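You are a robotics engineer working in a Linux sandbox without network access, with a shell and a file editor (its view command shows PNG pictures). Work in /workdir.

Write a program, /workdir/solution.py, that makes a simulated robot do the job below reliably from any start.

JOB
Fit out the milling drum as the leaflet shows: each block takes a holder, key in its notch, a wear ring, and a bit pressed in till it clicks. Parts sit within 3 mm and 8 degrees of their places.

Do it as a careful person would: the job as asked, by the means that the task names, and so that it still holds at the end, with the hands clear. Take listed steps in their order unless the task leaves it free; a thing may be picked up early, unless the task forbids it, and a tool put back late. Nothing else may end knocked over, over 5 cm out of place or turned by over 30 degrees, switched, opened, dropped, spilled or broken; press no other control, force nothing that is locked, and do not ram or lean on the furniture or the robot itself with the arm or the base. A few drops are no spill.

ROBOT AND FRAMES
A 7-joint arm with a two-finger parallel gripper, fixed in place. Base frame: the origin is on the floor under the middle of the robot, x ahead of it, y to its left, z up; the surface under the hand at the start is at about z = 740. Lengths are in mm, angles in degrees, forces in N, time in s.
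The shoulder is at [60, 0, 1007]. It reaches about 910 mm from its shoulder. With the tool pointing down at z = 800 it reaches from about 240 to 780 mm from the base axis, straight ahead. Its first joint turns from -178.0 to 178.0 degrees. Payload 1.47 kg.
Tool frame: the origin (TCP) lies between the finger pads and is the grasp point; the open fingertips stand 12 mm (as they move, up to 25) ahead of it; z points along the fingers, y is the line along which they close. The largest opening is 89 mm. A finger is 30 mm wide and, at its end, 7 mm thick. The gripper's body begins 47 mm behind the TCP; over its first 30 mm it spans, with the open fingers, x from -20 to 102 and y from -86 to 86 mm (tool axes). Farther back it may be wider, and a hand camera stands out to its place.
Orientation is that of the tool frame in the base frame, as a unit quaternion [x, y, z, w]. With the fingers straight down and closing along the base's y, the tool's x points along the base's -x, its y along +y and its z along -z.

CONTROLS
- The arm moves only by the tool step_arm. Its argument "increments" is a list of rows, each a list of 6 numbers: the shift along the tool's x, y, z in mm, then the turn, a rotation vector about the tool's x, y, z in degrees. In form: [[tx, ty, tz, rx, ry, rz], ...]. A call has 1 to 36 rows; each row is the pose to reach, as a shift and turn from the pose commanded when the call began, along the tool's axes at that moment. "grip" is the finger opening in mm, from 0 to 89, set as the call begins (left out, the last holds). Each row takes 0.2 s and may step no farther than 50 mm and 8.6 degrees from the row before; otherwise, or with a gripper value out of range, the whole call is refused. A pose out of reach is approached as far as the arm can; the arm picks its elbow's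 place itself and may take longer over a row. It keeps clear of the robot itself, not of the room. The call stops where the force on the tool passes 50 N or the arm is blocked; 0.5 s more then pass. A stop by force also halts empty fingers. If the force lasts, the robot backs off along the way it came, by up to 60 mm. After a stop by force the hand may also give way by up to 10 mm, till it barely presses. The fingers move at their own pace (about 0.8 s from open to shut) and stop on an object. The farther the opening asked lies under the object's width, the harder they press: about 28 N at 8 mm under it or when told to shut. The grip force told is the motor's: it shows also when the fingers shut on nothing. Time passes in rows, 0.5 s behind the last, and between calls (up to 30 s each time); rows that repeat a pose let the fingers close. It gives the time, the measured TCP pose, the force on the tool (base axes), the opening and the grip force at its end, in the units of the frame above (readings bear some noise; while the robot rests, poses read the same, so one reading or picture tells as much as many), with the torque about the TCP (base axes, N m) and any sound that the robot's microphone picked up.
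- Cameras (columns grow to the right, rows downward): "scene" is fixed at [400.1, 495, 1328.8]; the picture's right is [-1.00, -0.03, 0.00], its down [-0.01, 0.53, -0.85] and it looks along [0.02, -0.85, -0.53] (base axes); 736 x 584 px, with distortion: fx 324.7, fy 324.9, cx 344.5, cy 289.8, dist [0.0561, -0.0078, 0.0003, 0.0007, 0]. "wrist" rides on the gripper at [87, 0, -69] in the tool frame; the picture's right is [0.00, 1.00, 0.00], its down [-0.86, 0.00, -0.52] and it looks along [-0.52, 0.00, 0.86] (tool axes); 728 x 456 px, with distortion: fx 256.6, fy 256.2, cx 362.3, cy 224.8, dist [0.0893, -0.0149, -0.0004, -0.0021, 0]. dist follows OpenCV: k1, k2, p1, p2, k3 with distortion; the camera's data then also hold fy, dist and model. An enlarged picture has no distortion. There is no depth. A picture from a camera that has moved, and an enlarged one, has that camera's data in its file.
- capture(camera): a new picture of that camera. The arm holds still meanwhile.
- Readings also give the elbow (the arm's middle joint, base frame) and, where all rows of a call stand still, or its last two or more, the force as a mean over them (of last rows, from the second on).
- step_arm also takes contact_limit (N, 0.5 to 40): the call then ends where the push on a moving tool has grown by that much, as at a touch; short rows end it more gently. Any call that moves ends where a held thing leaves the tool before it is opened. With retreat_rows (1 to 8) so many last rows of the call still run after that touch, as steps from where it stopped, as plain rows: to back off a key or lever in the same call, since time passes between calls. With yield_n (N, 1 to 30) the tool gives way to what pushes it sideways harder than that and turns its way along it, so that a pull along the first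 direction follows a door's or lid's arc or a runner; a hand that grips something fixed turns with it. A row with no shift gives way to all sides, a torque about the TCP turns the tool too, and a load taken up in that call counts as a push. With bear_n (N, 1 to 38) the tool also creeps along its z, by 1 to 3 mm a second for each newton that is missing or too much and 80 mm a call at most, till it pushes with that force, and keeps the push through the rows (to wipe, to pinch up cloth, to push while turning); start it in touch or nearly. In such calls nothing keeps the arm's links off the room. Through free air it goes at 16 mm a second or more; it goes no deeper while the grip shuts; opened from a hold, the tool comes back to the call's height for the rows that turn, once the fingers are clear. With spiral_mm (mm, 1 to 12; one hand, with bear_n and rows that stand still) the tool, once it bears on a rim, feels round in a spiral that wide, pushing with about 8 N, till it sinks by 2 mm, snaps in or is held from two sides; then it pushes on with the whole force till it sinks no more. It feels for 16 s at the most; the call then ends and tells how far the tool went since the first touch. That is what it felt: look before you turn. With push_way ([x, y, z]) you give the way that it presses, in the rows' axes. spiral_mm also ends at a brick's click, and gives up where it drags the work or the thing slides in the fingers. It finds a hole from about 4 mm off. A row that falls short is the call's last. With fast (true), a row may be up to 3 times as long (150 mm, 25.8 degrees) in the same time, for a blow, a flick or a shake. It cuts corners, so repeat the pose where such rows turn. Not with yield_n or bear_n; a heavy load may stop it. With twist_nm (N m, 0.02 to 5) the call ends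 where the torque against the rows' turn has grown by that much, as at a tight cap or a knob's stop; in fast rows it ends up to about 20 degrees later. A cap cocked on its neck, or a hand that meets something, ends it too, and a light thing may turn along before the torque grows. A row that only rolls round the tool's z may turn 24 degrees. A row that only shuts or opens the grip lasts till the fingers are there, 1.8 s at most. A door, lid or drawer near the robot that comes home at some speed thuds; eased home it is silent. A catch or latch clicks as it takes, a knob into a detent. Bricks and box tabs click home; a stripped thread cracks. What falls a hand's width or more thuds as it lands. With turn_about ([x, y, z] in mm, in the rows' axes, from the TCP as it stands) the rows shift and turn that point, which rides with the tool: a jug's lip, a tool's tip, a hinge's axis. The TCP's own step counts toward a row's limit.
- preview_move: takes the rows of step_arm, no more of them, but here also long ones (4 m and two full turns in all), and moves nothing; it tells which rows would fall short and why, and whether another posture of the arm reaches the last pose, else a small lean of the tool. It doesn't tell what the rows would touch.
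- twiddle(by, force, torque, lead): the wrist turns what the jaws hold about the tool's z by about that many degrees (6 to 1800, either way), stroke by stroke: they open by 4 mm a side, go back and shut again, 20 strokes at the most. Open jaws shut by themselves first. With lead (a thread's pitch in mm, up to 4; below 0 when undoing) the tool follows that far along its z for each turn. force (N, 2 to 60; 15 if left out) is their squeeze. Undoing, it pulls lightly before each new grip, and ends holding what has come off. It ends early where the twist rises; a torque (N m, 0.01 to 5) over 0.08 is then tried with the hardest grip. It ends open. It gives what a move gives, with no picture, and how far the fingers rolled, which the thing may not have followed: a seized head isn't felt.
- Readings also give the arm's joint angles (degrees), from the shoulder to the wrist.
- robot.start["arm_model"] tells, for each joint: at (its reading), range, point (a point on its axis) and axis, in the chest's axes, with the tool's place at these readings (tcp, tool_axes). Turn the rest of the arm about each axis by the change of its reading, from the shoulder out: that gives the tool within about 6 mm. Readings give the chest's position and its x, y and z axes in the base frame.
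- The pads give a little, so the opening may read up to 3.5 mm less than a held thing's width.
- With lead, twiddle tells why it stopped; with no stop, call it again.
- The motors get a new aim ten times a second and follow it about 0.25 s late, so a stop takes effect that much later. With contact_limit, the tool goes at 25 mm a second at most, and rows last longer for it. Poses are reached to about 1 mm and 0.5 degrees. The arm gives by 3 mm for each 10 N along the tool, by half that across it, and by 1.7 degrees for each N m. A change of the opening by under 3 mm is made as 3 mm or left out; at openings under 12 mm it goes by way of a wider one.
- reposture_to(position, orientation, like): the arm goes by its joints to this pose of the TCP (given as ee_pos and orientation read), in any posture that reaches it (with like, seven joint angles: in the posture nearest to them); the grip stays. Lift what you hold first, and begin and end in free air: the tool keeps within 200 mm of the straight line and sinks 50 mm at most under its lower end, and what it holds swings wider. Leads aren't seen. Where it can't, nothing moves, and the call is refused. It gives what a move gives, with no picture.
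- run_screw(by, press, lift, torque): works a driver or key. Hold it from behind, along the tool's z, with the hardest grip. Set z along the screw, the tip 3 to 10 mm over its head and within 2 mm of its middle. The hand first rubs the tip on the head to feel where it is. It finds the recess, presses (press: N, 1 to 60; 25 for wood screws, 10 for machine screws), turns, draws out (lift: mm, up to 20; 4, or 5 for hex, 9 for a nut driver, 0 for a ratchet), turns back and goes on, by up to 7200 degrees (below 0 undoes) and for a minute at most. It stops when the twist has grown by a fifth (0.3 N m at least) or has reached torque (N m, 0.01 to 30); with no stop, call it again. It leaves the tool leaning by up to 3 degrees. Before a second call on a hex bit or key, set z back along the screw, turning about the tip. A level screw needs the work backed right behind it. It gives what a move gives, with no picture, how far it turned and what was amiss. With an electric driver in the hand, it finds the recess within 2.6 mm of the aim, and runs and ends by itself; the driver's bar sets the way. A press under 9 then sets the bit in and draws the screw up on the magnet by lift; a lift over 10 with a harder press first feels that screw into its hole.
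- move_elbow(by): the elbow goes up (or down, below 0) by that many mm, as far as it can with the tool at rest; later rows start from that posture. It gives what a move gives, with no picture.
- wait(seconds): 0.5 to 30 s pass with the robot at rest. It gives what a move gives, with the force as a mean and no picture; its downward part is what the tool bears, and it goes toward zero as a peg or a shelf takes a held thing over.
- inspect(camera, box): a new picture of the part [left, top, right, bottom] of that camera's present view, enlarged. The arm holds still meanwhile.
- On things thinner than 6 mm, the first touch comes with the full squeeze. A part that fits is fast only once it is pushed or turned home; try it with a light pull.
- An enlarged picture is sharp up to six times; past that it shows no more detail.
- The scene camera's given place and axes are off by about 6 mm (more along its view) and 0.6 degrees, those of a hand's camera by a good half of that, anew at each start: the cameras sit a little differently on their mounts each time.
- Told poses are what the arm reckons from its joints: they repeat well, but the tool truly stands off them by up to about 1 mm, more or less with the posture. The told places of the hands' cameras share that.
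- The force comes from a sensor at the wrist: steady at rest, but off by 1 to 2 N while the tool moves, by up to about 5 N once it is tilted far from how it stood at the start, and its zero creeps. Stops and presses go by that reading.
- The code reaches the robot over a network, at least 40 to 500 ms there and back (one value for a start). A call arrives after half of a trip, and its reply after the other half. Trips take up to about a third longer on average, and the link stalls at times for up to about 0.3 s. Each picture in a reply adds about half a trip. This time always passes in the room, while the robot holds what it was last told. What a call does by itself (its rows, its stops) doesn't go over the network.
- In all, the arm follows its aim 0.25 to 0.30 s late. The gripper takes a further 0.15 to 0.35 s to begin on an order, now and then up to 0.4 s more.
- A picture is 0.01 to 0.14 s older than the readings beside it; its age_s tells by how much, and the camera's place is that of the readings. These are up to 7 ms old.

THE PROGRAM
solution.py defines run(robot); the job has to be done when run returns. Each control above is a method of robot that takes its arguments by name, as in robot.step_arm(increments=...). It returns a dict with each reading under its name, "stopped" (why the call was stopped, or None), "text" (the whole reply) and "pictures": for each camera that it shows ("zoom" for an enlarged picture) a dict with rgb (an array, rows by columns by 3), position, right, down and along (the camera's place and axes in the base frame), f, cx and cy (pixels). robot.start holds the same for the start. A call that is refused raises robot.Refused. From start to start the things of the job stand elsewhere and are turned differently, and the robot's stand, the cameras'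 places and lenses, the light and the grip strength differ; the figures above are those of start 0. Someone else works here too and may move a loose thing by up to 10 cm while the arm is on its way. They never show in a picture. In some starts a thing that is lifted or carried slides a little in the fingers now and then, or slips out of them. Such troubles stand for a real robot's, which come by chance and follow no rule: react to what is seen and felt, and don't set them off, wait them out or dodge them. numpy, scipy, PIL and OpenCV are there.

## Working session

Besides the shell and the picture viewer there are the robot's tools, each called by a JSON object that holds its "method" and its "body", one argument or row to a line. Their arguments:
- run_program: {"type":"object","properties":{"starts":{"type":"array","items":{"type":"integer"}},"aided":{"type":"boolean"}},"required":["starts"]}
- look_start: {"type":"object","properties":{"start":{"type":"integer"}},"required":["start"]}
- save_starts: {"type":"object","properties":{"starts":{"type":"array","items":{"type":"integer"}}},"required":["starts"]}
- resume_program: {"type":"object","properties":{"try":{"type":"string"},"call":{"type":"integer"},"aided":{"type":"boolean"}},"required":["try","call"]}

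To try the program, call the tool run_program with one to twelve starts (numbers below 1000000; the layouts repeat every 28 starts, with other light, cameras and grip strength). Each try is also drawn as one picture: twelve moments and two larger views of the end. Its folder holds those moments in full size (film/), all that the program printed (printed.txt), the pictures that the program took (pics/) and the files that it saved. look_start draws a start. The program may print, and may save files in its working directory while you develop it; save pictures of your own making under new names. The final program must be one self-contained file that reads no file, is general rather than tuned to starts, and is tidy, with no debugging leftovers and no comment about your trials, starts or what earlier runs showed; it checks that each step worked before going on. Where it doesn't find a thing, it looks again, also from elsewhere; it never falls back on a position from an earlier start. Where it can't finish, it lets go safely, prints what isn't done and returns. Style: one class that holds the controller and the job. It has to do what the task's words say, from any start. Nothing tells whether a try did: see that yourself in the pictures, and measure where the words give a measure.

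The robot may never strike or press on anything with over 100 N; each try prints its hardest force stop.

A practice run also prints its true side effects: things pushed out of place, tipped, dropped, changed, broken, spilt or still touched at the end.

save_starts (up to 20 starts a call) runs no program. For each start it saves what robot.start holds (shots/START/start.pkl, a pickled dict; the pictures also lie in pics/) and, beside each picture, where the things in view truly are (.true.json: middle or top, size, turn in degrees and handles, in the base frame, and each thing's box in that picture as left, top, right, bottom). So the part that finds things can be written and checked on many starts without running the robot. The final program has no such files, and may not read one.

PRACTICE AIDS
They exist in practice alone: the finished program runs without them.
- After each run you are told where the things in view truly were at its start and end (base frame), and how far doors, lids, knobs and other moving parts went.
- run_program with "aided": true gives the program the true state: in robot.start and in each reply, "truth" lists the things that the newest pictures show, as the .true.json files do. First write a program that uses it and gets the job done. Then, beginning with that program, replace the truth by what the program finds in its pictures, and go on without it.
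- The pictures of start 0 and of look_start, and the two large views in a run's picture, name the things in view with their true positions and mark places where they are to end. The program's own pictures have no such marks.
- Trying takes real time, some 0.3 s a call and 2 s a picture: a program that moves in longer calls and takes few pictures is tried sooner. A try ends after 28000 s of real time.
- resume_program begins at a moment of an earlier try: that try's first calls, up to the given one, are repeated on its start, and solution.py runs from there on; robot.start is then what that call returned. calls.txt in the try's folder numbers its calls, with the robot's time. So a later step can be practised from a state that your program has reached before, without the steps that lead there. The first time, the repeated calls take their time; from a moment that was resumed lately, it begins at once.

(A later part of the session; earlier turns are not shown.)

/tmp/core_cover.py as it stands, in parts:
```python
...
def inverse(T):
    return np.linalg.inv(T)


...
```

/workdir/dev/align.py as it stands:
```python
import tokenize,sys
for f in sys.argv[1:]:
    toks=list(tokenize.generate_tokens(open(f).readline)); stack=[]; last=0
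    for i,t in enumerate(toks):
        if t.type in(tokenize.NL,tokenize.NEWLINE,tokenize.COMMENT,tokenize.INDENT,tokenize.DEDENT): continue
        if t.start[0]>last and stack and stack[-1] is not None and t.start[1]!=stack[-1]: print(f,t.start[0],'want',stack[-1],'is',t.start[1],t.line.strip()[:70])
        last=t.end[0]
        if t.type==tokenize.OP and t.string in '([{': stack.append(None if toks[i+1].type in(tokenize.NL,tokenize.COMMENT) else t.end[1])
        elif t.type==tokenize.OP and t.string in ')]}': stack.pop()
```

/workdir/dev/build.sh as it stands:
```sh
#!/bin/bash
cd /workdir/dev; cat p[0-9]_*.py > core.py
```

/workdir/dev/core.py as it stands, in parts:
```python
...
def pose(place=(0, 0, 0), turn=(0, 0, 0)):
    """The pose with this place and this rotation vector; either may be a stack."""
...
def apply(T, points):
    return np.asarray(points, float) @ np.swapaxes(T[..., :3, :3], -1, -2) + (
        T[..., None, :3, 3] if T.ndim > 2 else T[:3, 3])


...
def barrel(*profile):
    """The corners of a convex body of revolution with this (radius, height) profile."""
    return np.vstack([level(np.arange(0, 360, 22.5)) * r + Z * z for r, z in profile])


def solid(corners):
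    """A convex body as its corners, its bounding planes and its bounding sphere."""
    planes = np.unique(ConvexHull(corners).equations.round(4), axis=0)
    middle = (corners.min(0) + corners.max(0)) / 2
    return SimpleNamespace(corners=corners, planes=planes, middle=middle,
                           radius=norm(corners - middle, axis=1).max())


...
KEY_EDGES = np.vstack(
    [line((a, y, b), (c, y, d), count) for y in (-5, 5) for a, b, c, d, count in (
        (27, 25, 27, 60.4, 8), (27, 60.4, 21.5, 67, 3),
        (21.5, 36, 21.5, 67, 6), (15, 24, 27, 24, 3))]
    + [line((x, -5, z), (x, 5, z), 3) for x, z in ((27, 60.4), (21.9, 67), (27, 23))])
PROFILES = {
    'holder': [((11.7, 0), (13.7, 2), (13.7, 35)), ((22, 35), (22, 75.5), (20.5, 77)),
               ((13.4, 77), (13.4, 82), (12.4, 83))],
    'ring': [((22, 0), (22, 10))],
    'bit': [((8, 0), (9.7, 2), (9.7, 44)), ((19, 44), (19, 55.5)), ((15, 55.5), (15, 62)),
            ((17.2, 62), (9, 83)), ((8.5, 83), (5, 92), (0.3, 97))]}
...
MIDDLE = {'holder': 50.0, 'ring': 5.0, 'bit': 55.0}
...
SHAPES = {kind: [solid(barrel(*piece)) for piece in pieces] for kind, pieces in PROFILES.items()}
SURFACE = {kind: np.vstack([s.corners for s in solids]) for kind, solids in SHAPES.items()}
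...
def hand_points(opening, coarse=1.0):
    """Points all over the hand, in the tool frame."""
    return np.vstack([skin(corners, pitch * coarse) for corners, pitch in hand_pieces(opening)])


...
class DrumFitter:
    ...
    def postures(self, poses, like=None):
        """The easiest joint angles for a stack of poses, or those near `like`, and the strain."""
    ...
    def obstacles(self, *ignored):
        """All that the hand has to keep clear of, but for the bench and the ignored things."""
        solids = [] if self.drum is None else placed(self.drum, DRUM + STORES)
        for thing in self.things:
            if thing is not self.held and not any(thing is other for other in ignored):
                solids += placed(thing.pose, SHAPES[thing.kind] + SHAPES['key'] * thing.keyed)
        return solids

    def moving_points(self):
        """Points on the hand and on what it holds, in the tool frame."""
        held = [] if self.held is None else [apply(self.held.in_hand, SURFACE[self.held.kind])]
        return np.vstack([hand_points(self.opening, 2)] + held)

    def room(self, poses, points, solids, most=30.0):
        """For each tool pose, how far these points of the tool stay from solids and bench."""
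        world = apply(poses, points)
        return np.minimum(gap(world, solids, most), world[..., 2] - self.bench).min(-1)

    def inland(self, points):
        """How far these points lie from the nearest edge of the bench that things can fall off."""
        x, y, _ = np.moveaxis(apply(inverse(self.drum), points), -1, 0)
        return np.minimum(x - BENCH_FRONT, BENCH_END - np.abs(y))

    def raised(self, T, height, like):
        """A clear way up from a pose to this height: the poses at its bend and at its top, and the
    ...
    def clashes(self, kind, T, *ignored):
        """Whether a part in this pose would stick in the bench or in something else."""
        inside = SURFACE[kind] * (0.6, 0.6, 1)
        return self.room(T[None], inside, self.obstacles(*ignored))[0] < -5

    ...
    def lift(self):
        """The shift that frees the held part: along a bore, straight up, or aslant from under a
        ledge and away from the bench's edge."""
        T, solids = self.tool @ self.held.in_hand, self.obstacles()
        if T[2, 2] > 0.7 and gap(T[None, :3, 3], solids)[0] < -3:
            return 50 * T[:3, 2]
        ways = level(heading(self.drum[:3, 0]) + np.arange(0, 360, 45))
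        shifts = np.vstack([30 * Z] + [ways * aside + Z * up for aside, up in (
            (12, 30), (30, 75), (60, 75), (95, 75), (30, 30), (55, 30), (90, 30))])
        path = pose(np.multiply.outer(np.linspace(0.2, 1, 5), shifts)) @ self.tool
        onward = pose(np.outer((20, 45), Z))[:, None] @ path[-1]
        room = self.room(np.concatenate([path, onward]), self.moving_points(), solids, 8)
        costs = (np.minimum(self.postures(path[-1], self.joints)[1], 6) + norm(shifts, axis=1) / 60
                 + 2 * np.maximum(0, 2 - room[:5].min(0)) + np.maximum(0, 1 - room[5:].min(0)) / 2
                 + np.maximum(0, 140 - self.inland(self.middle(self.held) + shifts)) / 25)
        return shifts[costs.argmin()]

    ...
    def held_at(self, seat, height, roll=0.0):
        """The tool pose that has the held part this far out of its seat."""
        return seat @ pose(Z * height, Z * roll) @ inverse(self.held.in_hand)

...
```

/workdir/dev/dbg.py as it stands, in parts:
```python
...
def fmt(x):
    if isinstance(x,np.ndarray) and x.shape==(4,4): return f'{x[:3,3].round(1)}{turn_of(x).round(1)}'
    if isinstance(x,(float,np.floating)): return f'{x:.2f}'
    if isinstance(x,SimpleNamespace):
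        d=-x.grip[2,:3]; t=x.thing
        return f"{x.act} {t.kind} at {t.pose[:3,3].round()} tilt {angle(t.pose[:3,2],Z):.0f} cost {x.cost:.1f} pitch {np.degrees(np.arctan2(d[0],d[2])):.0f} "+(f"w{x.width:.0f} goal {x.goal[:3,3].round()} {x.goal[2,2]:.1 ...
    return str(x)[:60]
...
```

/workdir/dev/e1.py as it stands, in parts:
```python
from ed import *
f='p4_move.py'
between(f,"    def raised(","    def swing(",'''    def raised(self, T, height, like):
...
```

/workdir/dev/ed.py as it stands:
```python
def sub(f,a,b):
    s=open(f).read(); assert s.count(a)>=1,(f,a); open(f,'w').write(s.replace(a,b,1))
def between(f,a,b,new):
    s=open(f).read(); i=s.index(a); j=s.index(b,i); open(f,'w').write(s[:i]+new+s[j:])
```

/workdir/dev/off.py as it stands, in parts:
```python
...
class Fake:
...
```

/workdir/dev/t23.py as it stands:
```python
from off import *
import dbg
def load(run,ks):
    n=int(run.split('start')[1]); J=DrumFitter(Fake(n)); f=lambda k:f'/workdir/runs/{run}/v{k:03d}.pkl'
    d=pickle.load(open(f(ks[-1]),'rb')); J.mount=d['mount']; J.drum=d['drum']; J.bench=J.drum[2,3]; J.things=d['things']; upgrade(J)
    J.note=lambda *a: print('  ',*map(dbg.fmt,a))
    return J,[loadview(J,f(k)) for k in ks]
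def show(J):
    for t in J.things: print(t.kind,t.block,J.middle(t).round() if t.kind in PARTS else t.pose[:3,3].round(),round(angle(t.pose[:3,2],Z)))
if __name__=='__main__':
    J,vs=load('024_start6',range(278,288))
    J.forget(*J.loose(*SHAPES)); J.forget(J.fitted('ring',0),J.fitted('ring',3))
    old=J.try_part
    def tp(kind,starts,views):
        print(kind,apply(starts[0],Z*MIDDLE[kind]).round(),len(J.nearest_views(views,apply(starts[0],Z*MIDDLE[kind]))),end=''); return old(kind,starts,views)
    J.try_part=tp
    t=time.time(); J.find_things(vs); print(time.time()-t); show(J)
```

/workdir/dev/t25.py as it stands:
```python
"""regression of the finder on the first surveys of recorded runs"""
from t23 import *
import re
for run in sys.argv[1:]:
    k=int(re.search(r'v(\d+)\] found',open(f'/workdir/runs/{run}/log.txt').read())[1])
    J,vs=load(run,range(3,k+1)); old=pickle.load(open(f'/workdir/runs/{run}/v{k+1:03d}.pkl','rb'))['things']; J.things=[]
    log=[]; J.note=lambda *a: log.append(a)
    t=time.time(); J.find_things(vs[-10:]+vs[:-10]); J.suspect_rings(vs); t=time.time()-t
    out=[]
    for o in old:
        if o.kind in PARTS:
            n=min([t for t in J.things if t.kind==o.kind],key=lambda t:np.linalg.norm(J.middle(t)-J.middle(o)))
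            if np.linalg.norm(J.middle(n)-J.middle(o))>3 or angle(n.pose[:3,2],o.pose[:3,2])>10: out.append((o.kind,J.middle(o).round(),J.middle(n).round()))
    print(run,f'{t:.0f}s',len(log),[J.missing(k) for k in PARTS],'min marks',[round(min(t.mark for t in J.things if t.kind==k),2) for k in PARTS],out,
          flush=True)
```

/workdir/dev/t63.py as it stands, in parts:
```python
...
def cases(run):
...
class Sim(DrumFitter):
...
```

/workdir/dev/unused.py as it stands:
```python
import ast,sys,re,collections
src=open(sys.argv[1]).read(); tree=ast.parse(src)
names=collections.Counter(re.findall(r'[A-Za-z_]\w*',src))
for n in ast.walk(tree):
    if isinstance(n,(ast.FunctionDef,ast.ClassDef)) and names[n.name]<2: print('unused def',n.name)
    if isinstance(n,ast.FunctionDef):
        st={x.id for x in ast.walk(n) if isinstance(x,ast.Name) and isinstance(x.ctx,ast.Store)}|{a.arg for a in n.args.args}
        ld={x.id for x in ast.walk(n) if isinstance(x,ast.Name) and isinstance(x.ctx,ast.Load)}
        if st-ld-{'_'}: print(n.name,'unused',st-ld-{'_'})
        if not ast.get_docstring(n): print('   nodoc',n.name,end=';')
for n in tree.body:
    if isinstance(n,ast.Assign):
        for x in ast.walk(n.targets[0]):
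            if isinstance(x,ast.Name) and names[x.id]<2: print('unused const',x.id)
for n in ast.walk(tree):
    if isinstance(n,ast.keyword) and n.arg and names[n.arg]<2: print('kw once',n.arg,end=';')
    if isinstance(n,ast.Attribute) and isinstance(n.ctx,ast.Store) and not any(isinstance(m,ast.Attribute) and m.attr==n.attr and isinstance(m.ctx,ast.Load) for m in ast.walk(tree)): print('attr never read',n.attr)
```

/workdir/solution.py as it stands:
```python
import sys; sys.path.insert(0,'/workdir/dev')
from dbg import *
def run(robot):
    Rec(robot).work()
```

```bash
cd /workdir/dev; grep -n "plan \|!!!\|lift\|carry" ../runs/043_start128/log.txt | sed -n 1,16p | cut -c1-170; cat > t87.py <<'E'
from t63 import *
run='043_start128'
for things,drum,mount,plan,block in cases(run):
    if plan.thing.kind=='holder' and block==2:
        J=Sim(Fake(128)); J.things,J.drum,J.mount,J.bench=things,drum,mount,drum[2,3]; J.notes=[]; J.track=[]; thing=plan.thing
        print(dbg.fmt(plan), apply(inverse(drum),thing.pose[:3,3]).round(), (inverse(drum)@thing.pose)[:3,2].round(2))
        J.tool=thing.pose@plan.grip; J.joints=J.postures(J.tool[None])[0][0]; J.opening=plan.width; thing.in_hand=inverse(plan.grip); J.held=thing
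        pts,sol=J.moving_points(),J.obstacles(); l=J.lift(); print(l@drum[:3,:3],J.joints,J.room(np.array([J.tool,pose(l)@J.tool]),pts,sol))
        J.tool=pose(l)@J.tool; q,c=J.postures(J.tool[None],J.joints); print(q,c); J.joints=q[0]
        for h in (0,40,80,140,200,260): print(h,J.raised(J.tool,J.tool[2,3]+h,J.joints) is not None)
        hover=J.held_at(plan.goal,TRAVEL[thing.kind]+16); then=J.held_at(plan.goal,0); print(J.postures(np.array([hover,then])))
E
python3 t87.py
```

```text
20:[50 v20] plan fit holder at [276. 630. 741.] tilt 0 cost 0.4 pitch 0 w44 goal [555. 385. 815.] 1.0
24:[59 v21] lift 43.90 [-0.2, 0.3, -6.2] None [ 0.  0. 30.]
25:[59 v21] carry [[52.0, 251.0, 100.0], [52.0, 251.0, 127.0], [136.0, 69.0, 1
37:[85 v27] plan fit holder at [212. 542. 741.] tilt 0 cost 1.1 pitch 0 w44 goal [476. 420. 829.] 0.9
41:[94 v28] lift 43.90 [0.0, 0.1, -6.4] None [ 0.  0. 30.]
42:[94 v28] carry [[-57.0, 234.0, 100.0], [-57.0, 234.0, 128.0], [125.0, 149.0
54:[116 v34] plan fit holder at [153. 393. 741.] tilt 0 cost 0.7 pitch 15 w44 goal [397. 454. 840.] 0.9
58:[124 v35] lift 43.90 [-12.1, -16.1, -6.0] None [63. 64. 30.]
59:[124 v35] carry [[-126.0, 171.0, 95.0], [-126.0, 171.0, 162.0], [68.0, 223.0
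77:[163 v42] plan fit holder at [ 71. 729. 741.] tilt 0 cost 0.9 pitch 30 w44 goal [317. 487. 848.] 0.8
81:[172 v43] lift 43.90 [-0.2, -0.3, -6.6] None [ 0.  0. 30.]
82:[172 v43] carry [[-26.0, 460.0, 98.0], [-26.0, 460.0, 162.0], [-89.0, 228.0,
99:[204 v51] plan fit ring at [428. 190. 741.] tilt 1 cost 0.7 pitch 0 w44 goal [540. 370. 889.] 1.0
103:[212 v52] lift 43.60 [-0.3, 0.0, -0.7] None [90.  0. 30.]
104:[212 v52] carry [[-90.0, -231.0, 56.0], [-90.0, -231.0, 84.0], [-89.0, -231.
113:[230 v56] plan fit ring at [557. 138. 741.] tilt 1 cost 0.5 pitch 0 w44 goal [456. 399. 900.] 0.9
fit holder at [153. 393. 741.] tilt 0 cost 0.7 pitch 15 w44 goal [397. 454. 840.] 0.9 [-204.  170.    1.] [ 0. -0.  1.]
[90.  0. 30.] [ 84.13   2.24  -2.89 145.15 -27.7   31.32 -83.27] [0.92 3.94]
[[ 76.95   9.9   -1.54 129.49 -22.49  37.04 -95.07]] [0.05]
0 True
40 True
80 True
140 False
200 False
260 False
(array([[ 52.29,  -0.8 ,   0.1 , 126.51,   8.82,  38.89,  29.27],
       [ 49.69,   7.35,   2.66, 124.73,   9.71,  32.58,  27.8 ]]), array([0., 0.]))
```

```bash
cd /workdir/dev; python3 - <<'E'
import re,glob,numpy as np
for f in sorted(glob.glob('/workdir/runs/04[035]_*/log.txt')):
    for l in open(f):
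        m=re.search(r'\] lift \S+ \[([^\]]*)\]',l)
        if m:
            F=np.array(m[1].split(','),float)
            if np.hypot(*F[:2])>2.5 or F[2]<-9 or F[2]>2: print(f.split('/')[-2],l.strip()[:120])
E
grep -n "^SURFACE" -B2 -A1 p1_base.py; grep -n "SURFACE" p[2-8]_*.py | wc -l; grep -n "def clashes" -A5 p5_find.py;  grep -n "clashes" p*.py
```

```text
040_start117 [713 v185] lift 37.20 [-1.3, -2.4, -5.2] None [90.  0. 30.]
040_start122 [431 v100] lift 37.50 [-2.0, 2.1, -4.4] None [90.  0. 30.]
040_start122 [519 v116] lift 38.10 [2.2, -1.9, -2.9] None [21. 21. 30.]
043_start128 [124 v35] lift 43.90 [-12.1, -16.1, -6.0] None [63. 64. 30.]
045_start156 [123 v35] lift 44.10 [-11.1, -14.0, -7.0] None [63. 64. 30.]
045_start156 [373 v81] lift 38.00 [1.2, -2.3, -4.2] None [ 8.  9. 30.]
234-
235-SHAPES = {kind: [solid(barrel(*piece)) for piece in pieces] for kind, pieces in PROFILES.items()}
236:SURFACE = {kind: np.vstack([s.corners for s in solids]) for kind, solids in SHAPES.items()}
237-SHAPES['key'] = [solid(KEY)]
11
315:    def clashes(self, kind, T, *ignored):
316-        """Whether a part in this pose would stick in the bench or in something else."""
317-        inside = SURFACE[kind] * (0.6, 0.6, 1)
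318-        return self.room(T[None], inside, self.obstacles(*ignored))[0] < -5
319-
320-    @staticmethod
p5_find.py:315:    def clashes(self, kind, T, *ignored):
p5_find.py:343:        if mark > needed and shown and not known and not self.clashes(kind, T):
p7_hand.py:32:            if mark < SURE or showing < 2 or self.clashes(kind, T, thing):
```

```bash
cd /workdir/dev; cat > e2.py <<'E'
from ed import *
sub('p1_base.py','''SURFACE = {kind: np.vstack([s.corners for s in solids]) for kind, solids in SHAPES.items()}
''','''SURFACE = {kind: np.vstack([barrel(*closely(piece)) for piece in pieces])
           for kind, pieces in PROFILES.items()}
''')
sub('p1_base.py','''def solid(corners):''','''def closely(profile):
    """A profile with further points, so that no thin plate passes between two of them."""
    return [point for a, b in zip(profile, profile[1:])
            for point in np.linspace(a, b, int((b[1] - a[1]) / 12) + 1, False)] + [profile[-1]]


def solid(corners):''')
between('p5_find.py','    def clashes(','    @staticmethod','''    def can_lie(self, kind, T, *ignored):
        """Whether a part can have this pose: on the bench or on something there, and not in it."""
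        room = self.room(T[None], SURFACE[kind] * (0.6, 0.6, 1), self.obstacles(*ignored), 70)[0]
        return -5 <= room < 60 and self.inland(apply(T, Z * MIDDLE[kind])) > -25

''')
sub('p5_find.py','not self.clashes(kind, T)','self.can_lie(kind, T)')
sub('p7_hand.py','self.clashes(kind, T, thing)','not self.can_lie(kind, T, thing)')
sub('p4_move.py','''        held = [] if self.held is None else [apply(self.held.in_hand, SURFACE[self.held.kind])]
        return np.vstack([hand_points(self.opening, 2)] + held)
''','''        points, thing = hand_points(self.opening, 2), self.held
        if thing is None:
            return points
        body = np.vstack([SURFACE[thing.kind]] + [KEY_EDGES[::2, :3]] * thing.keyed)
        return np.vstack([points, apply(thing.in_hand, body)])
''')
sub('p7_hand.py','2 * np.maximum(0, 2 - room[:5].min(0))','2 * np.maximum(0, 4 - room[:5].min(0))')
E
python3 e2.py; ./build.sh; python3 -c "
from core import *
print({k:(len(v),np.unique(v[:,2]).round()) for k,v in SURFACE.items()})"; python3 t87.py;  R="043_start123 043_start124 043_start125 043_start126 043_start127 043_start128 045_start150 045_start147"; OMP_NUM_THREADS=1 python3 t63.py v $R > /tmp/after.txt; grep TROUBLE /tmp/after.txt; tail -1 /tmp/after.txt; grep -c '\[\]$' /tmp/before.txt /tmp/after.txt
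```

```text
{'holder': (224, array([ 0.,  2., 13., 24., 35., 45., 55., 65., 76., 77., 82., 83.])), 'ring': (32, array([ 0., 10.])), 'bit': (256, array([ 0.,  2., 12., 23., 34., 44., 56., 62., 72., 83., 92., 97.]))}
fit holder at [153. 393. 741.] tilt 0 cost 0.7 pitch 15 w44 goal [397. 454. 840.] 0.9 [-204.  170.    1.] [ 0. -0.  1.]
[55.  0. 30.] [ 84.13   2.24  -2.89 145.15 -27.7   31.32 -83.27] [ 0.92 17.84]
[[ 80.06   5.12  -2.39 135.61 -23.32  36.4  -91.93]] [0.05]
0 True
40 True
80 True
140 True
200 True
260 True
(array([[ 52.29,  -0.8 ,   0.1 , 126.51,   8.82,  38.89,  29.27],
       [ 49.69,   7.35,   2.66, 124.73,   9.71,  32.58,  27.8 ]]), array([0., 0.]))
104 all, high, risk, overshoot, cpu, shell, near shell, high at edge: [ 7.18  3.13  4.8  17.62  0.49  1.25  1.7   0.14]
/tmp/before.txt:1
/tmp/after.txt:1
```

```bash
cd /workdir/dev; OMP_NUM_THREADS=1 python3 t25.py 043_start123 043_start124 043_start127 043_start130 043_start131 045_start148 045_start149 045_start151 045_start152 2>&1 | sed 's/np.float64//g'
```

```text
043_start123 21s 12 [0, 0, 0] min marks [(0.55), (0.7), (0.63)] []
043_start124 36s 11 [0, 0, 0] min marks [(0.63), 0.0, (0.61)] []
043_start127 32s 12 [0, 0, 0] min marks [(0.56), (0.84), (0.64)] []
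043_start130 35s 11 [0, 0, 0] min marks [(0.58), 0.0, (0.68)] []
043_start131 45s 11 [0, 0, 0] min marks [(0.62), 0.0, (0.52)] [('bit', array([430., 103., 759.]), array([429., 103., 762.]))]
045_start148 15s 12 [0, 0, 0] min marks [(0.66), (0.84), (0.67)] []
045_start149 78s 9 [1, 0, 0] min marks [(0.44), 0.0, (0.51)] [('bit', array([ 368., -711.,  758.]), array([ 362., -714.,  761.])), ('bit', array([ 159., -459.,  759.]), array([ 157., -457.,  763.])), ('holder', array([ 806., -191.,  790.]), array([870.,   7., 793.])), ('holder', array([868.,  11., 790.]), array([870.,   7., 793.])), ('holder', array([500., -60., 791.]), array([503., -59., 790.])), ('ring', array([ 381., -262.,  745.]), array([ 274., -315.,  745.])), ('ring', array([ 244., -433.,  745.]), array([ 157., -457.,  745.])), ('ring', array([ 130., -606.,  744.]), array([ 157., -457.,  745.])), ('ring', array([ 494., -515.,  745.]), array([ 493., -519.,  746.]))]
045_start151 11s 12 [0, 0, 0] min marks [(0.61), (0.83), (0.75)] []
045_start152 30s 11 [0, 0, 0] min marks [(0.68), 0.0, (0.7)] []
```

```bash
cd /workdir/dev; python3 - <<'E'
from ed import *
sub('t25.py',"J,vs=load(run,range(3,k+1));","J,vs=load(run,range(3,k+2)); vs=vs[:-1];")
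E
OMP_NUM_THREADS=1 python3 t25.py 045_start149 | sed 's/np.float64//g'; python3 - <<'E'
from t23 import *
for run in ['045_start149']+[f'045_start{n}' for n in (146,138,147,148,150,151,152,153,154,155,156)]:
    a,b=[pickle.load(open(f'/workdir/runs/{run}/v{k:03d}.pkl','rb')) for k in (12,18)]
    print(run,dbg.fmt(a['mount']),dbg.fmt(b['mount']),a['drum'][:3,3].round(1),b['drum'][:3,3].round(1))
E
cat ../runs/045_start149/calls.txt | sed -n 1,16p | tr '\n' ';'
```

```text
045_start149 13s 12 [0, 0, 0] min marks [(0.64), (0.65), (0.59)] []
045_start149 [ 2.3 -2.   0.2][-0.2  0.3  1.1] [ 2.9 -2.4  0.1][-0.3  0.2  0.1] [ 523.8 -311.1  739.5] [ 524.  -311.3  739.4]
045_start146 [ 0.  -1.7  6.3][-0.   0.1 -0.1] [ 0.5 -2.4  6.3][-0.1  0.   0.1] [311.7 451.6 739.2] [311.7 451.6 739.2]
045_start138 [-3.4 -3.6  2.1][0.1 0.2 0.4] [-4.  -3.6  1.3][-0.   0.4 -0. ] [487.3 347.8 740.2] [487.3 347.7 740.7]
045_start147 [ 1.3 -3.6 -4.1][-0.1  0.1  0.1] [ 1.9 -3.1 -4.9][-0.   0.  -0.1] [589.7  50.2 739.7] [589.7  50.2 739.9]
045_start148 [1.1 0.4 5.1][-0.1  0.1  0.3] [1.2 0.5 4.7][-0.1  0.1  0.2] [541.   48.9 739.4] [540.9  48.9 739.7]
045_start150 [-1.1 -1.2 -1.4][0.1 0.  0.5] [-1.1 -1.1 -2.1][ 0.1 -0.   0.5] [590.3  99.9 739.4] [590.2  99.9 739.6]
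045_start151 [-0.8  2.8  3.7][-0.1  0.3  0.1] [-0.7  2.8  3.3][-0.1  0.3 -0. ] [440.9  99.8 739.5] [440.9  99.8 739.7]
045_start152 [ 0.2 -1.   1.3][0.1 0.3 0.4] [ 0.5 -1.1  0.7][0.1 0.2 0.4] [490.6  -0.5 740. ] [490.5  -0.5 740.3]
045_start153 [-0.7  1.7 -2.6][-0.1 -0.1 -0.3] [-0.6  2.  -3.2][-0.1 -0.1 -0.4] [382.5 382.7 739.8] [382.5 382.6 740. ]
045_start154 [ 2.9 -2.7  0. ][-0.2  0.2 -0.1] [ 2.9 -2.9 -0.1][-0.3  0.1 -0.1] [346.9 417.7 739.2] [346.8 417.7 739.1]
045_start155 [ 1.5 -2.8 -2.2][0.3 0.4 0.2] [ 2.  -2.8 -3. ][0.3 0.3 0.2] [540.6 -50.2 740. ] [540.4 -50.2 740.4]
045_start156 [-2.4 -1.3  2.3][ 0.1  0.1 -0.1] [-2.5 -0.8  1.7][ 0.2  0.1 -0.2] [417.  418.2 740. ] [416.9 418.2 740.2]
1 4.1 s step_arm;2 6.1 s reposture_to;3 8.0 s reposture_to;4 9.3 s reposture_to;5 9.4 s inspect;6 14.2 s reposture_to;7 14.2 s inspect;8 17.1 s reposture_to;9 17.2 s inspect;10 19.9 s reposture_to;11 21.0 s step_arm;12 21.1 s inspect;13 22.5 s step_arm;14 25.1 s reposture_to;15 25.2 s inspect;16 29.6 s reposture_to;
```

```bash
cd /workdir/dev; python3 - <<'E'
import re,glob,numpy as np
M=[];P=[]
for f in sorted(glob.glob('/workdir/runs/04[035]_*/log.txt')):
    cur=[]
    for l in open(f):
        m=re.search(r'\] bear (\S+)',l)
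        if m: cur.append(float(m[1]))
        if '] press ' in l: M.append((max(cur),f.split('/')[-2])); cur=[]
        m=re.search(r'\] push .*\[([^\]]*)\] (True|False)',l)
        if m: P.append((np.linalg.norm(np.array(m[1].split(','),float)).round(1),f.split('/')[-2]))
print(len(M),np.percentile([m[0] for m in M],[10,50,90,100]),sorted(M)[-6:]); print(len(P),sorted(P)[-6:])
E
python3 s.py 045 2>&1 | grep -v "climbed\|^   (" | grep -v "start149" | awk '/^# /{print;next} /!!!|short|STOP|shift|shove|tow|roll|in hand|check|seat/{print}' | grep -v "had to look" | cut -c1-150 | head -90
```

```text
140 [10.672 13.02  15.225 17.04 ] [(15.68, '045_start156'), (16.61, '045_start138'), (16.62, '045_start154'), (16.7, '043_start129'), (16.93, '045_start150'), (17.04, '045_start156')]
139 [(np.float64(16.2), '045_start153'), (np.float64(16.4), '043_start127'), (np.float64(16.6), '043_start126'), (np.float64(16.9), '045_start138'), (np.float64(17.3), '043_start132'), (np.float64(17.9), '045_start149')]
# 045_start138
[46 v19] !!! the holder isn't where it was [-234. 225. 115.]
[174 v50] plan shift holder at [241. 301. 763.] tilt 90 cost 7.4 pitch -75 w44 goal [61. 671. 741.] 1.0
[338 v82] plan roll bit at [717. 226. 759.] tilt 89 cost 8.0 pitch -0 [-9. 8. -0.]
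[346 v83] shoved [-15. 16. -2.] [0.6, -0.8, 5.6] None
[491 v105] !!! the fingers didn't get a true hold of the bit [163. -73. 91.]
[511 v109] seat 0.20 [-0. 0. -0.][-0. -0. 0.] 14
[538 v110] plan shove bit at [717. 229. 764.] tilt 94 cost 7.6 pitch 82 [-57. -56. -0.]
[543 v111] !!! the bit isn't where it was [95. -243. 99.]
[562 v117] plan roll bit at [714. 230. 759.] tilt 89 cost 7.7 pitch -0 [-10. 7. -0.]
[568 v118] shoved [-18. 14. -3.] [0.2, -0.3, 5.0] None
# 045_start146
[108 v32] short [53.5 -20.4 -6.4][-0.9 -2.1 -1.8] [112. -14. 2. 154. -66. 39. 80.]
[129 v36] in hand 0.59 [1.1 -0.2 0.5][-0. -0.1 -0. ]
[256 v61] !!! the ring isn't where it was [-109. -439. 80.]
[297 v72] plan shift bit at [600. 114. 753.] tilt 78 cost 4.5 pitch -60 w38 goal [666. -48. 758.] 0.0
[328] STOP the held thing left the tool; the commanded pose is now the measured one
[329 v77] !!! the ring slipped out of the fingers [-1. -264. 83.]
[426 v97] plan shift bit at [552. 362. 758.] tilt 89 cost 8.1 pitch -90 w38 goal [668. -18. 758.] 0.0
[533 v111] plan roll bit at [454. 483. 758.] tilt 89 cost 8.6 pitch 0 [11. 14. -0.]
[540 v112] shoved [24. 28. -5.] [0.5, 0.2, 2.6] None
# 045_start147
# 045_start148
[103 v33] !!! the holder isn't where it was [-263. 230. 114.]
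[254] STOP stopped in row 1: the held thing left the tool; the commanded pose is now the measured one
[464 v102] !!! the bit isn't where it was [99. 61. 156.]
[45 v19] !!! the holder isn't where it was [-314. 131. 114.]
[177 v49] !!! the holder isn't where it was [-164. -46. 342.]
[210 v60] !!! the holder isn't where it was [-316. -205. 258.]
[244 v71] !!! the holder isn't where it was [-349. -272. 260.]
[277 v82] !!! the holder isn't where it was [-320. -13. 261.]
[309 v93] !!! the holder isn't where it was [-288. -90. 260.]
[342 v104] !!! the holder isn't where it was [-321. -13. 261.]
[375 v115] !!! the holder isn't where it was [-290. -89. 263.]
[411 v126] !!! the holder isn't where it was [-324. -205. 261.]
[442 v137] !!! the holder isn't where it was [-288. -89. 261.]
[531] STOP stopped in row 6: the held thing left the tool; the commanded pose is now the measured one
[532 v158] !!! the ring slipped out of the fingers [-175. -29. 242.]
# 045_start150
[60] STOP the held thing left the tool; the commanded pose is now the measured one
[61 v21] !!! the holder slipped out of the fingers [20. -227. 165.]
[268] STOP the held thing left the tool; the commanded pose is now the measured one
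[269 v65] !!! the ring slipped out of the fingers [-78. -270. 84.]
[350] STOP the held thing left the tool; the commanded pose is now the measured one
[351 v82] !!! the ring slipped out of the fingers [101. 79. 157.]
[692] STOP stopped in row 5: the held thing left the tool; the commanded pose is now the measured one
[692 v207] !!! the bit slipped out of the fingers [-137. -18. 94.]
# 045_start151
[49 v19] !!! the holder isn't where it was [-76. 176. 236.]
[147 v43] in hand 0.66 [4.9 -2.1 -0.5][0.2 -18.4 0.1]
[147 v43] !!! the holder rolled in the fingers [-45. 54. 205.]
[204 v54] plan shift holder at [449. 342. 755.] tilt 65 cost 12.1 pitch 75 w44 goal [720. 372. 762.] 0.0
# 045_start152
[109 v34] plan shift holder at [475. 469. 762.] tilt 90 cost 14.2 pitch -90 w44 goal [397. 574. 762.] 0.0
[172 v47] plan shift holder at [327. -33. 763.] tilt 90 cost 16.8 pitch -105 w44 goal [473. -351. 762.] 0.0
[326 v77] plan shift bit at [418. -426. 777.] tilt 101 cost 4.2 pitch 90 w38 goal [476. -555. 759.] 0.0
# 045_start153
[74 v25] short [18.5 -9.9 -4.5][-0. -0. -0.1] [106. -19. 0. 162. -74. 38. 89.]
[83 v26] short [18. -9.1 -4.1][-0. 0.4 -0.1] [106. -19. -0. 162. -75. 37. 90.]
[293 v67] seat 0.00 [0. 0. -0.][-0. -0. -0.] 0
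[327] STOP stopped in row 5: the held thing left the tool; the commanded pose is now the measured one
[327 v75] !!! the bit slipped out of the fingers [-8. -225. 166.]
[370] STOP stopped in row 1: the held thing left the tool; the commanded pose is now the measured one
[370 v86] !!! the bit slipped out of the fingers [16. -227. 96.]
[481 v106] plan shift bit at [690. 282. 759.] tilt 90 cost 7.9 pitch -105 w38 goal [548. 18. 759.] 0.0
# 045_start154
[90] STOP the held thing left the tool; the commanded pose is now the measured one
[91 v29] !!! the holder slipped out of the fingers [100. 152. 128.]
[158 v44] short [31.6 -0.9 -0.2][-0.1 0. -0.1] [106. -15. 3. 158. -75. 34. 87.]
[217 v55] in hand 0.72 [4.4 0. -0.1][0.1 -16. 0.1]
[341] STOP stopped in row 6: the held thing left the tool; the commanded pose is now the measured one
[342 v79] !!! the ring slipped out of the fingers [73. -454. 56.]
[405 v94] !!! the bit isn't where it was [-66. -340. 116.]
# 045_start155
[68 v26] !!! the holder isn't where it was [-54. 89. 238.]
[143 v43] in hand 0.68 [0.6 -0.3 0.1][0.1 -13.9 0.5]
[472 v95] seat 0.26 [0. 0.2 -0. ][-0. -0. 0.] 14
# 045_start156
[128 v36] in hand 0.70 [-3.8 0.5 -8.2][0.5 15. 0. ]
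[448 v90] plan shift bit at [741. 386. 758.] tilt 89 cost 8.5 pitch 90 w19 goal [673. 144. 759.] 0.0
```

```bash
cd /workdir; ls; ls dev | head -100; cat dev/mk.py
```

```text
dev
pics
runs
shots
solution.py
start0
view
__pycache__
align.py
build.sh
cache
core.py
cover.py
dbg.py
e1.py
e2.py
ed.py
final_a.py
fit0.py
fit15.py
fitdrum.py
fitparts.py
grid.py
lib.py
m.py
mk.py
mont.py
off.py
old039
old040
old044
p1_base.py
p2_arm.py
p3_cam.py
p4_move.py
p5_find.py
p6_plan.py
p7_hand.py
p8_job.py
res.sh
s.py
t1.py
t10.py
t11.py
t12.py
t13.py
t14.py
t15.py
t16.py
t17.py
t18.py
t19.py
t2.py
t20.py
t21.py
t22.py
t23.py
t24.py
t25.py
t26.py
t27.py
t28.py
t29.py
t3.py
t30.py
t31.py
t32.py
t33.py
t34.py
t35.py
t36.py
t37.py
t38.py
t39.py
t4.py
t40.py
t41.py
t42.py
t5.py
t50.py
t51.py
t52.py
t53.py
t54.py
t55.py
t6.py
t60.py
t61.py
t62.py
t63.py
t64.py
t7.py
t70.py
t71.py
t72.py
t73.py
t74.py
t75.py
t8.py
t80.py
t81.py
t82.py
t83.py
t84.py
t85.py
t86.py
"""mk.py dev|final : writes /workdir/solution.py (final = core.py without the hooks)"""
import sys,re,os
os.system('/workdir/dev/build.sh')
if sys.argv[1]=='dev':
    open('/workdir/solution.py','w').write("import sys; sys.path.insert(0,'/workdir/dev')\nfrom dbg import *\ndef run(robot):\n    Rec(robot).work()\n")
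else:
    s=open('/workdir/dev/core.py').read()
    s=re.sub(r"    def (note|show|checkpoint)\(self, \*a\):\n        pass\n\n?","",s)
    s=re.sub(r"^ *self\.(note|show|checkpoint)\(.*\)\n","",s,flags=re.M)
    s=s.rstrip()+"\n\n\ndef run(robot):\n    DrumFitter(robot).work()\n"
    s=re.sub(r"\n\n\n(    #|    def )",r"\n\n\1",s)
    open(sys.argv[2] if sys.argv[2:] else '/workdir/solution.py','w').write(s)
```

```bash
cd /workdir; python3 dev/mk.py final; wc solution.py; awk 'length>100' solution.py; python3 dev/unused.py solution.py; python3 dev/align.py solution.py; rm -rf __pycache__; grep -n "open(\|pickle\|import " solution.py; diff dev/final_a.py solution.py
```

```text
  2365  15411 125095 solution.py
   nodoc unit;   nodoc spin;   nodoc apply;   nodoc turn_of;   nodoc angle;   nodoc heading;   nodoc wrap;   nodoc run;   nodoc __init__;   nodoc __init__;   nodoc set_grip;   nodoc forget;   nodoc loose;   nodoc is_refuted;   nodoc middle;   nodoc clicked;   nodoc fitted;   nodoc done;   nodoc is_over_open_bench;   nodoc unpack;   nodoc misses;   nodoc edges;   nodoc cost;   nodoc distance;   nodoc model;   nodoc model;kw once default;kw once borderValue;kw once indexing;kw once initial;kw once spiral_mm;kw once repeat;kw once mode;solution.py 1670 want 24 is 28 or self.inland(spot) < 45 + nudge.stray * outward):
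5:from contextlib import suppress
6:from itertools import islice, product
7:from types import SimpleNamespace
9:import cv2
10:import numpy as np
11:from numpy.linalg import inv as inverse, norm
12:from scipy import ndimage
13:from scipy.optimize import least_squares
14:from scipy.spatial import ConvexHull
15:from scipy.spatial.transform import Rotation
98a99,104
> def closely(profile):
>     """A profile with further points, so that no thin plate passes between two of them."""
>     return [point for a, b in zip(profile, profile[1:])
>             for point in np.linspace(a, b, int((b[1] - a[1]) / 12) + 1, False)] + [profile[-1]]
> 
> 
199,201c205,207
< # The bench top reaches this far in the drum's frame; its back strip holds stores.
< BENCH_X, BENCH_Y = (-220, 365), (-650, 650)
< STORES = [solid(box((x, 800), (-900, 900), (0, z))) for x, z in ((365, 240), (500, 900))]
---
> # The bench top's front edge, its two ends and the strip with the stores, in the drum's frame.
> BENCH_FRONT, BENCH_END, BENCH_BACK = -220, 700, 365
> STORES = [solid(box((x, 800), (-900, 900), (0, z))) for x, z in ((BENCH_BACK, 240), (500, 900))]
236c242,243
< SURFACE = {kind: np.vstack([s.corners for s in solids]) for kind, solids in SHAPES.items()}
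---
> SURFACE = {kind: np.vstack([barrel(*closely(piece)) for piece in pieces])
>            for kind, pieces in PROFILES.items()}
257a265,266
> # Each look over the whole bench takes other places: its front row, its back row and their ends.
> SWEEPS = ((-70, 170, 460), (-90, 150, 575), (-150, 240, 460), (-20, 220, 575))
409a419
>         self.sweeps = 0                 # how often the whole bench was looked over
722,723c732,736
<         held = [] if self.held is None else [apply(self.held.in_hand, SURFACE[self.held.kind])]
<         return np.vstack([hand_points(self.opening, 2)] + held)
---
>         points, thing = hand_points(self.opening, 2), self.held
>         if thing is None:
>             return points
>         body = np.vstack([SURFACE[thing.kind]] + [KEY_EDGES[::2, :3]] * thing.keyed)
>         return np.vstack([points, apply(thing.in_hand, body)])
731,732c744,746
<         """How far these points lie behind the bench's front edge."""
<         return (points - self.drum[:3, 3]) @ self.drum[:3, 0] - BENCH_X[0]
---
>         """How far these points lie from the nearest edge of the bench that things can fall off."""
>         x, y, _ = np.moveaxis(apply(inverse(self.drum), points), -1, 0)
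>         return np.minimum(x - BENCH_FRONT, BENCH_END - np.abs(y))
928,929c942,945
<             spots = [(x, way * y, 0) for x, way in ((-70, 1), (170, -1))
<                      for y in range(-460, 461, 230)]
---
>             front, back, end = SWEEPS[self.sweeps % len(SWEEPS)]
>             self.sweeps += 1
>             spots = [(x, way * y, 0) for x, way in ((front, 1), (back, -1))
>                      for y in range(-end, end + 1, 230)]
1039,1040c1055,1056
<         z, x, y = np.meshgrid(heights, np.arange(BENCH_X[0] - 50, BENCH_X[1], pitch),
<                               np.arange(*BENCH_Y, pitch), indexing='ij')
---
>         z, x, y = np.meshgrid(heights, np.arange(BENCH_FRONT - 50, BENCH_BACK, pitch),
>                               np.arange(-BENCH_END - 30, BENCH_END + 30, pitch), indexing='ij')
1062,1063c1078
<         x, y, _ = np.moveaxis(apply(inverse(self.drum), spots), -1, 0)
<         inside = (x > BENCH_X[0] + 4) & (x < BENCH_X[1]) & (y > BENCH_Y[0]) & (y < BENCH_Y[1])
---
>         inside = (self.inland(spots) > 4) & (apply(inverse(self.drum), spots)[..., 0] < BENCH_BACK)
1128c1143
<             match[self.inland(plane) < -BENCH_X[0]] = 0
---
>             match[self.inland(plane) < -BENCH_FRONT] = 0
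1292,1295c1307,1310
<     def clashes(self, kind, T, *ignored):
<         """Whether a part in this pose would stick in the bench or in something else."""
<         inside = SURFACE[kind] * (0.6, 0.6, 1)
<         return self.room(T[None], inside, self.obstacles(*ignored))[0] < -5
---
>     def can_lie(self, kind, T, *ignored):
>         """Whether a part can have this pose: on the bench or on something there, and not in it."""
>         room = self.room(T[None], SURFACE[kind] * (0.6, 0.6, 1), self.obstacles(*ignored), 70)[0]
>         return -5 <= room < 60 and self.inland(apply(T, Z * MIDDLE[kind])) > -25
1320c1335
<         if mark > needed and shown and not known and not self.clashes(kind, T):
---
>         if mark > needed and shown and not known and self.can_lie(kind, T):
1639c1654
<         T, solids = thing.pose, self.obstacles(thing)
---
>         T, middle, solids = thing.pose, self.middle(thing), self.obstacles(thing)
1647c1662,1663
<                 least, outward = 10, way @ self.drum[:3, 0] < 0.2
---
>                 least = 10
>                 outward = self.inland(middle + 100 * way) < self.inland(middle) + 20
1652c1668
<                     room, spot = gap(swept, solids, 10).min(1), self.middle(thing) + way * length
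---
>                     room, spot = gap(swept, solids, 10).min(1), middle + way * length
1663c1679
<         best, at_present = NO_PLAN, self.tightness(self.middle(thing), solids)
---
>         best, at_present = NO_PLAN, self.tightness(middle, solids)
1667c1683
<                 easier = self.tightness(self.middle(thing) + shift, solids) < at_present - 0.3
---
>                 easier = self.tightness(middle + shift, solids) < at_present - 0.3
1741c1757
<             if mark < SURE or showing < 2 or self.clashes(kind, T, thing):
---
>             if mark < SURE or showing < 2 or not self.can_lie(kind, T, thing):
1885c1901
<                  + 2 * np.maximum(0, 2 - room[:5].min(0)) + np.maximum(0, 1 - room[5:].min(0)) / 2
---
>                  + 2 * np.maximum(0, 4 - room[:5].min(0)) + np.maximum(0, 1 - room[5:].min(0)) / 2
1890c1906,1907
<         """How apt the held part is to bounce off the bench if it falls with the tool there."""
---
>         """How apt the held part is to get lost if it falls with the tool there: it bounces the
>         more the higher it falls from, and the drum's shell sends it rolling."""
1893c1910,1912
<         return (height / 200) ** 2 + 4 * np.exp(-2 * np.maximum(0, self.inland(places)) / height)
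---
>         beside = (np.abs(apply(inverse(self.drum), places)[..., :2]) - (99, 170)).max(-1)
>         return ((height / 200) ** 2 + 4 * np.exp(-2 * np.maximum(0, self.inland(places)) / height)
>                 + 3 * soft(beside, 15, -15))
1908c1927,1928
<         costs = seconds * (self.peril(starts) + self.peril(ends)) / 2 + length / 800 + strain / 4
---
>         peril = self.peril(np.linspace(starts, ends, 5)).mean(0)
>         costs = seconds * peril + length / 800 + strain / 4
```

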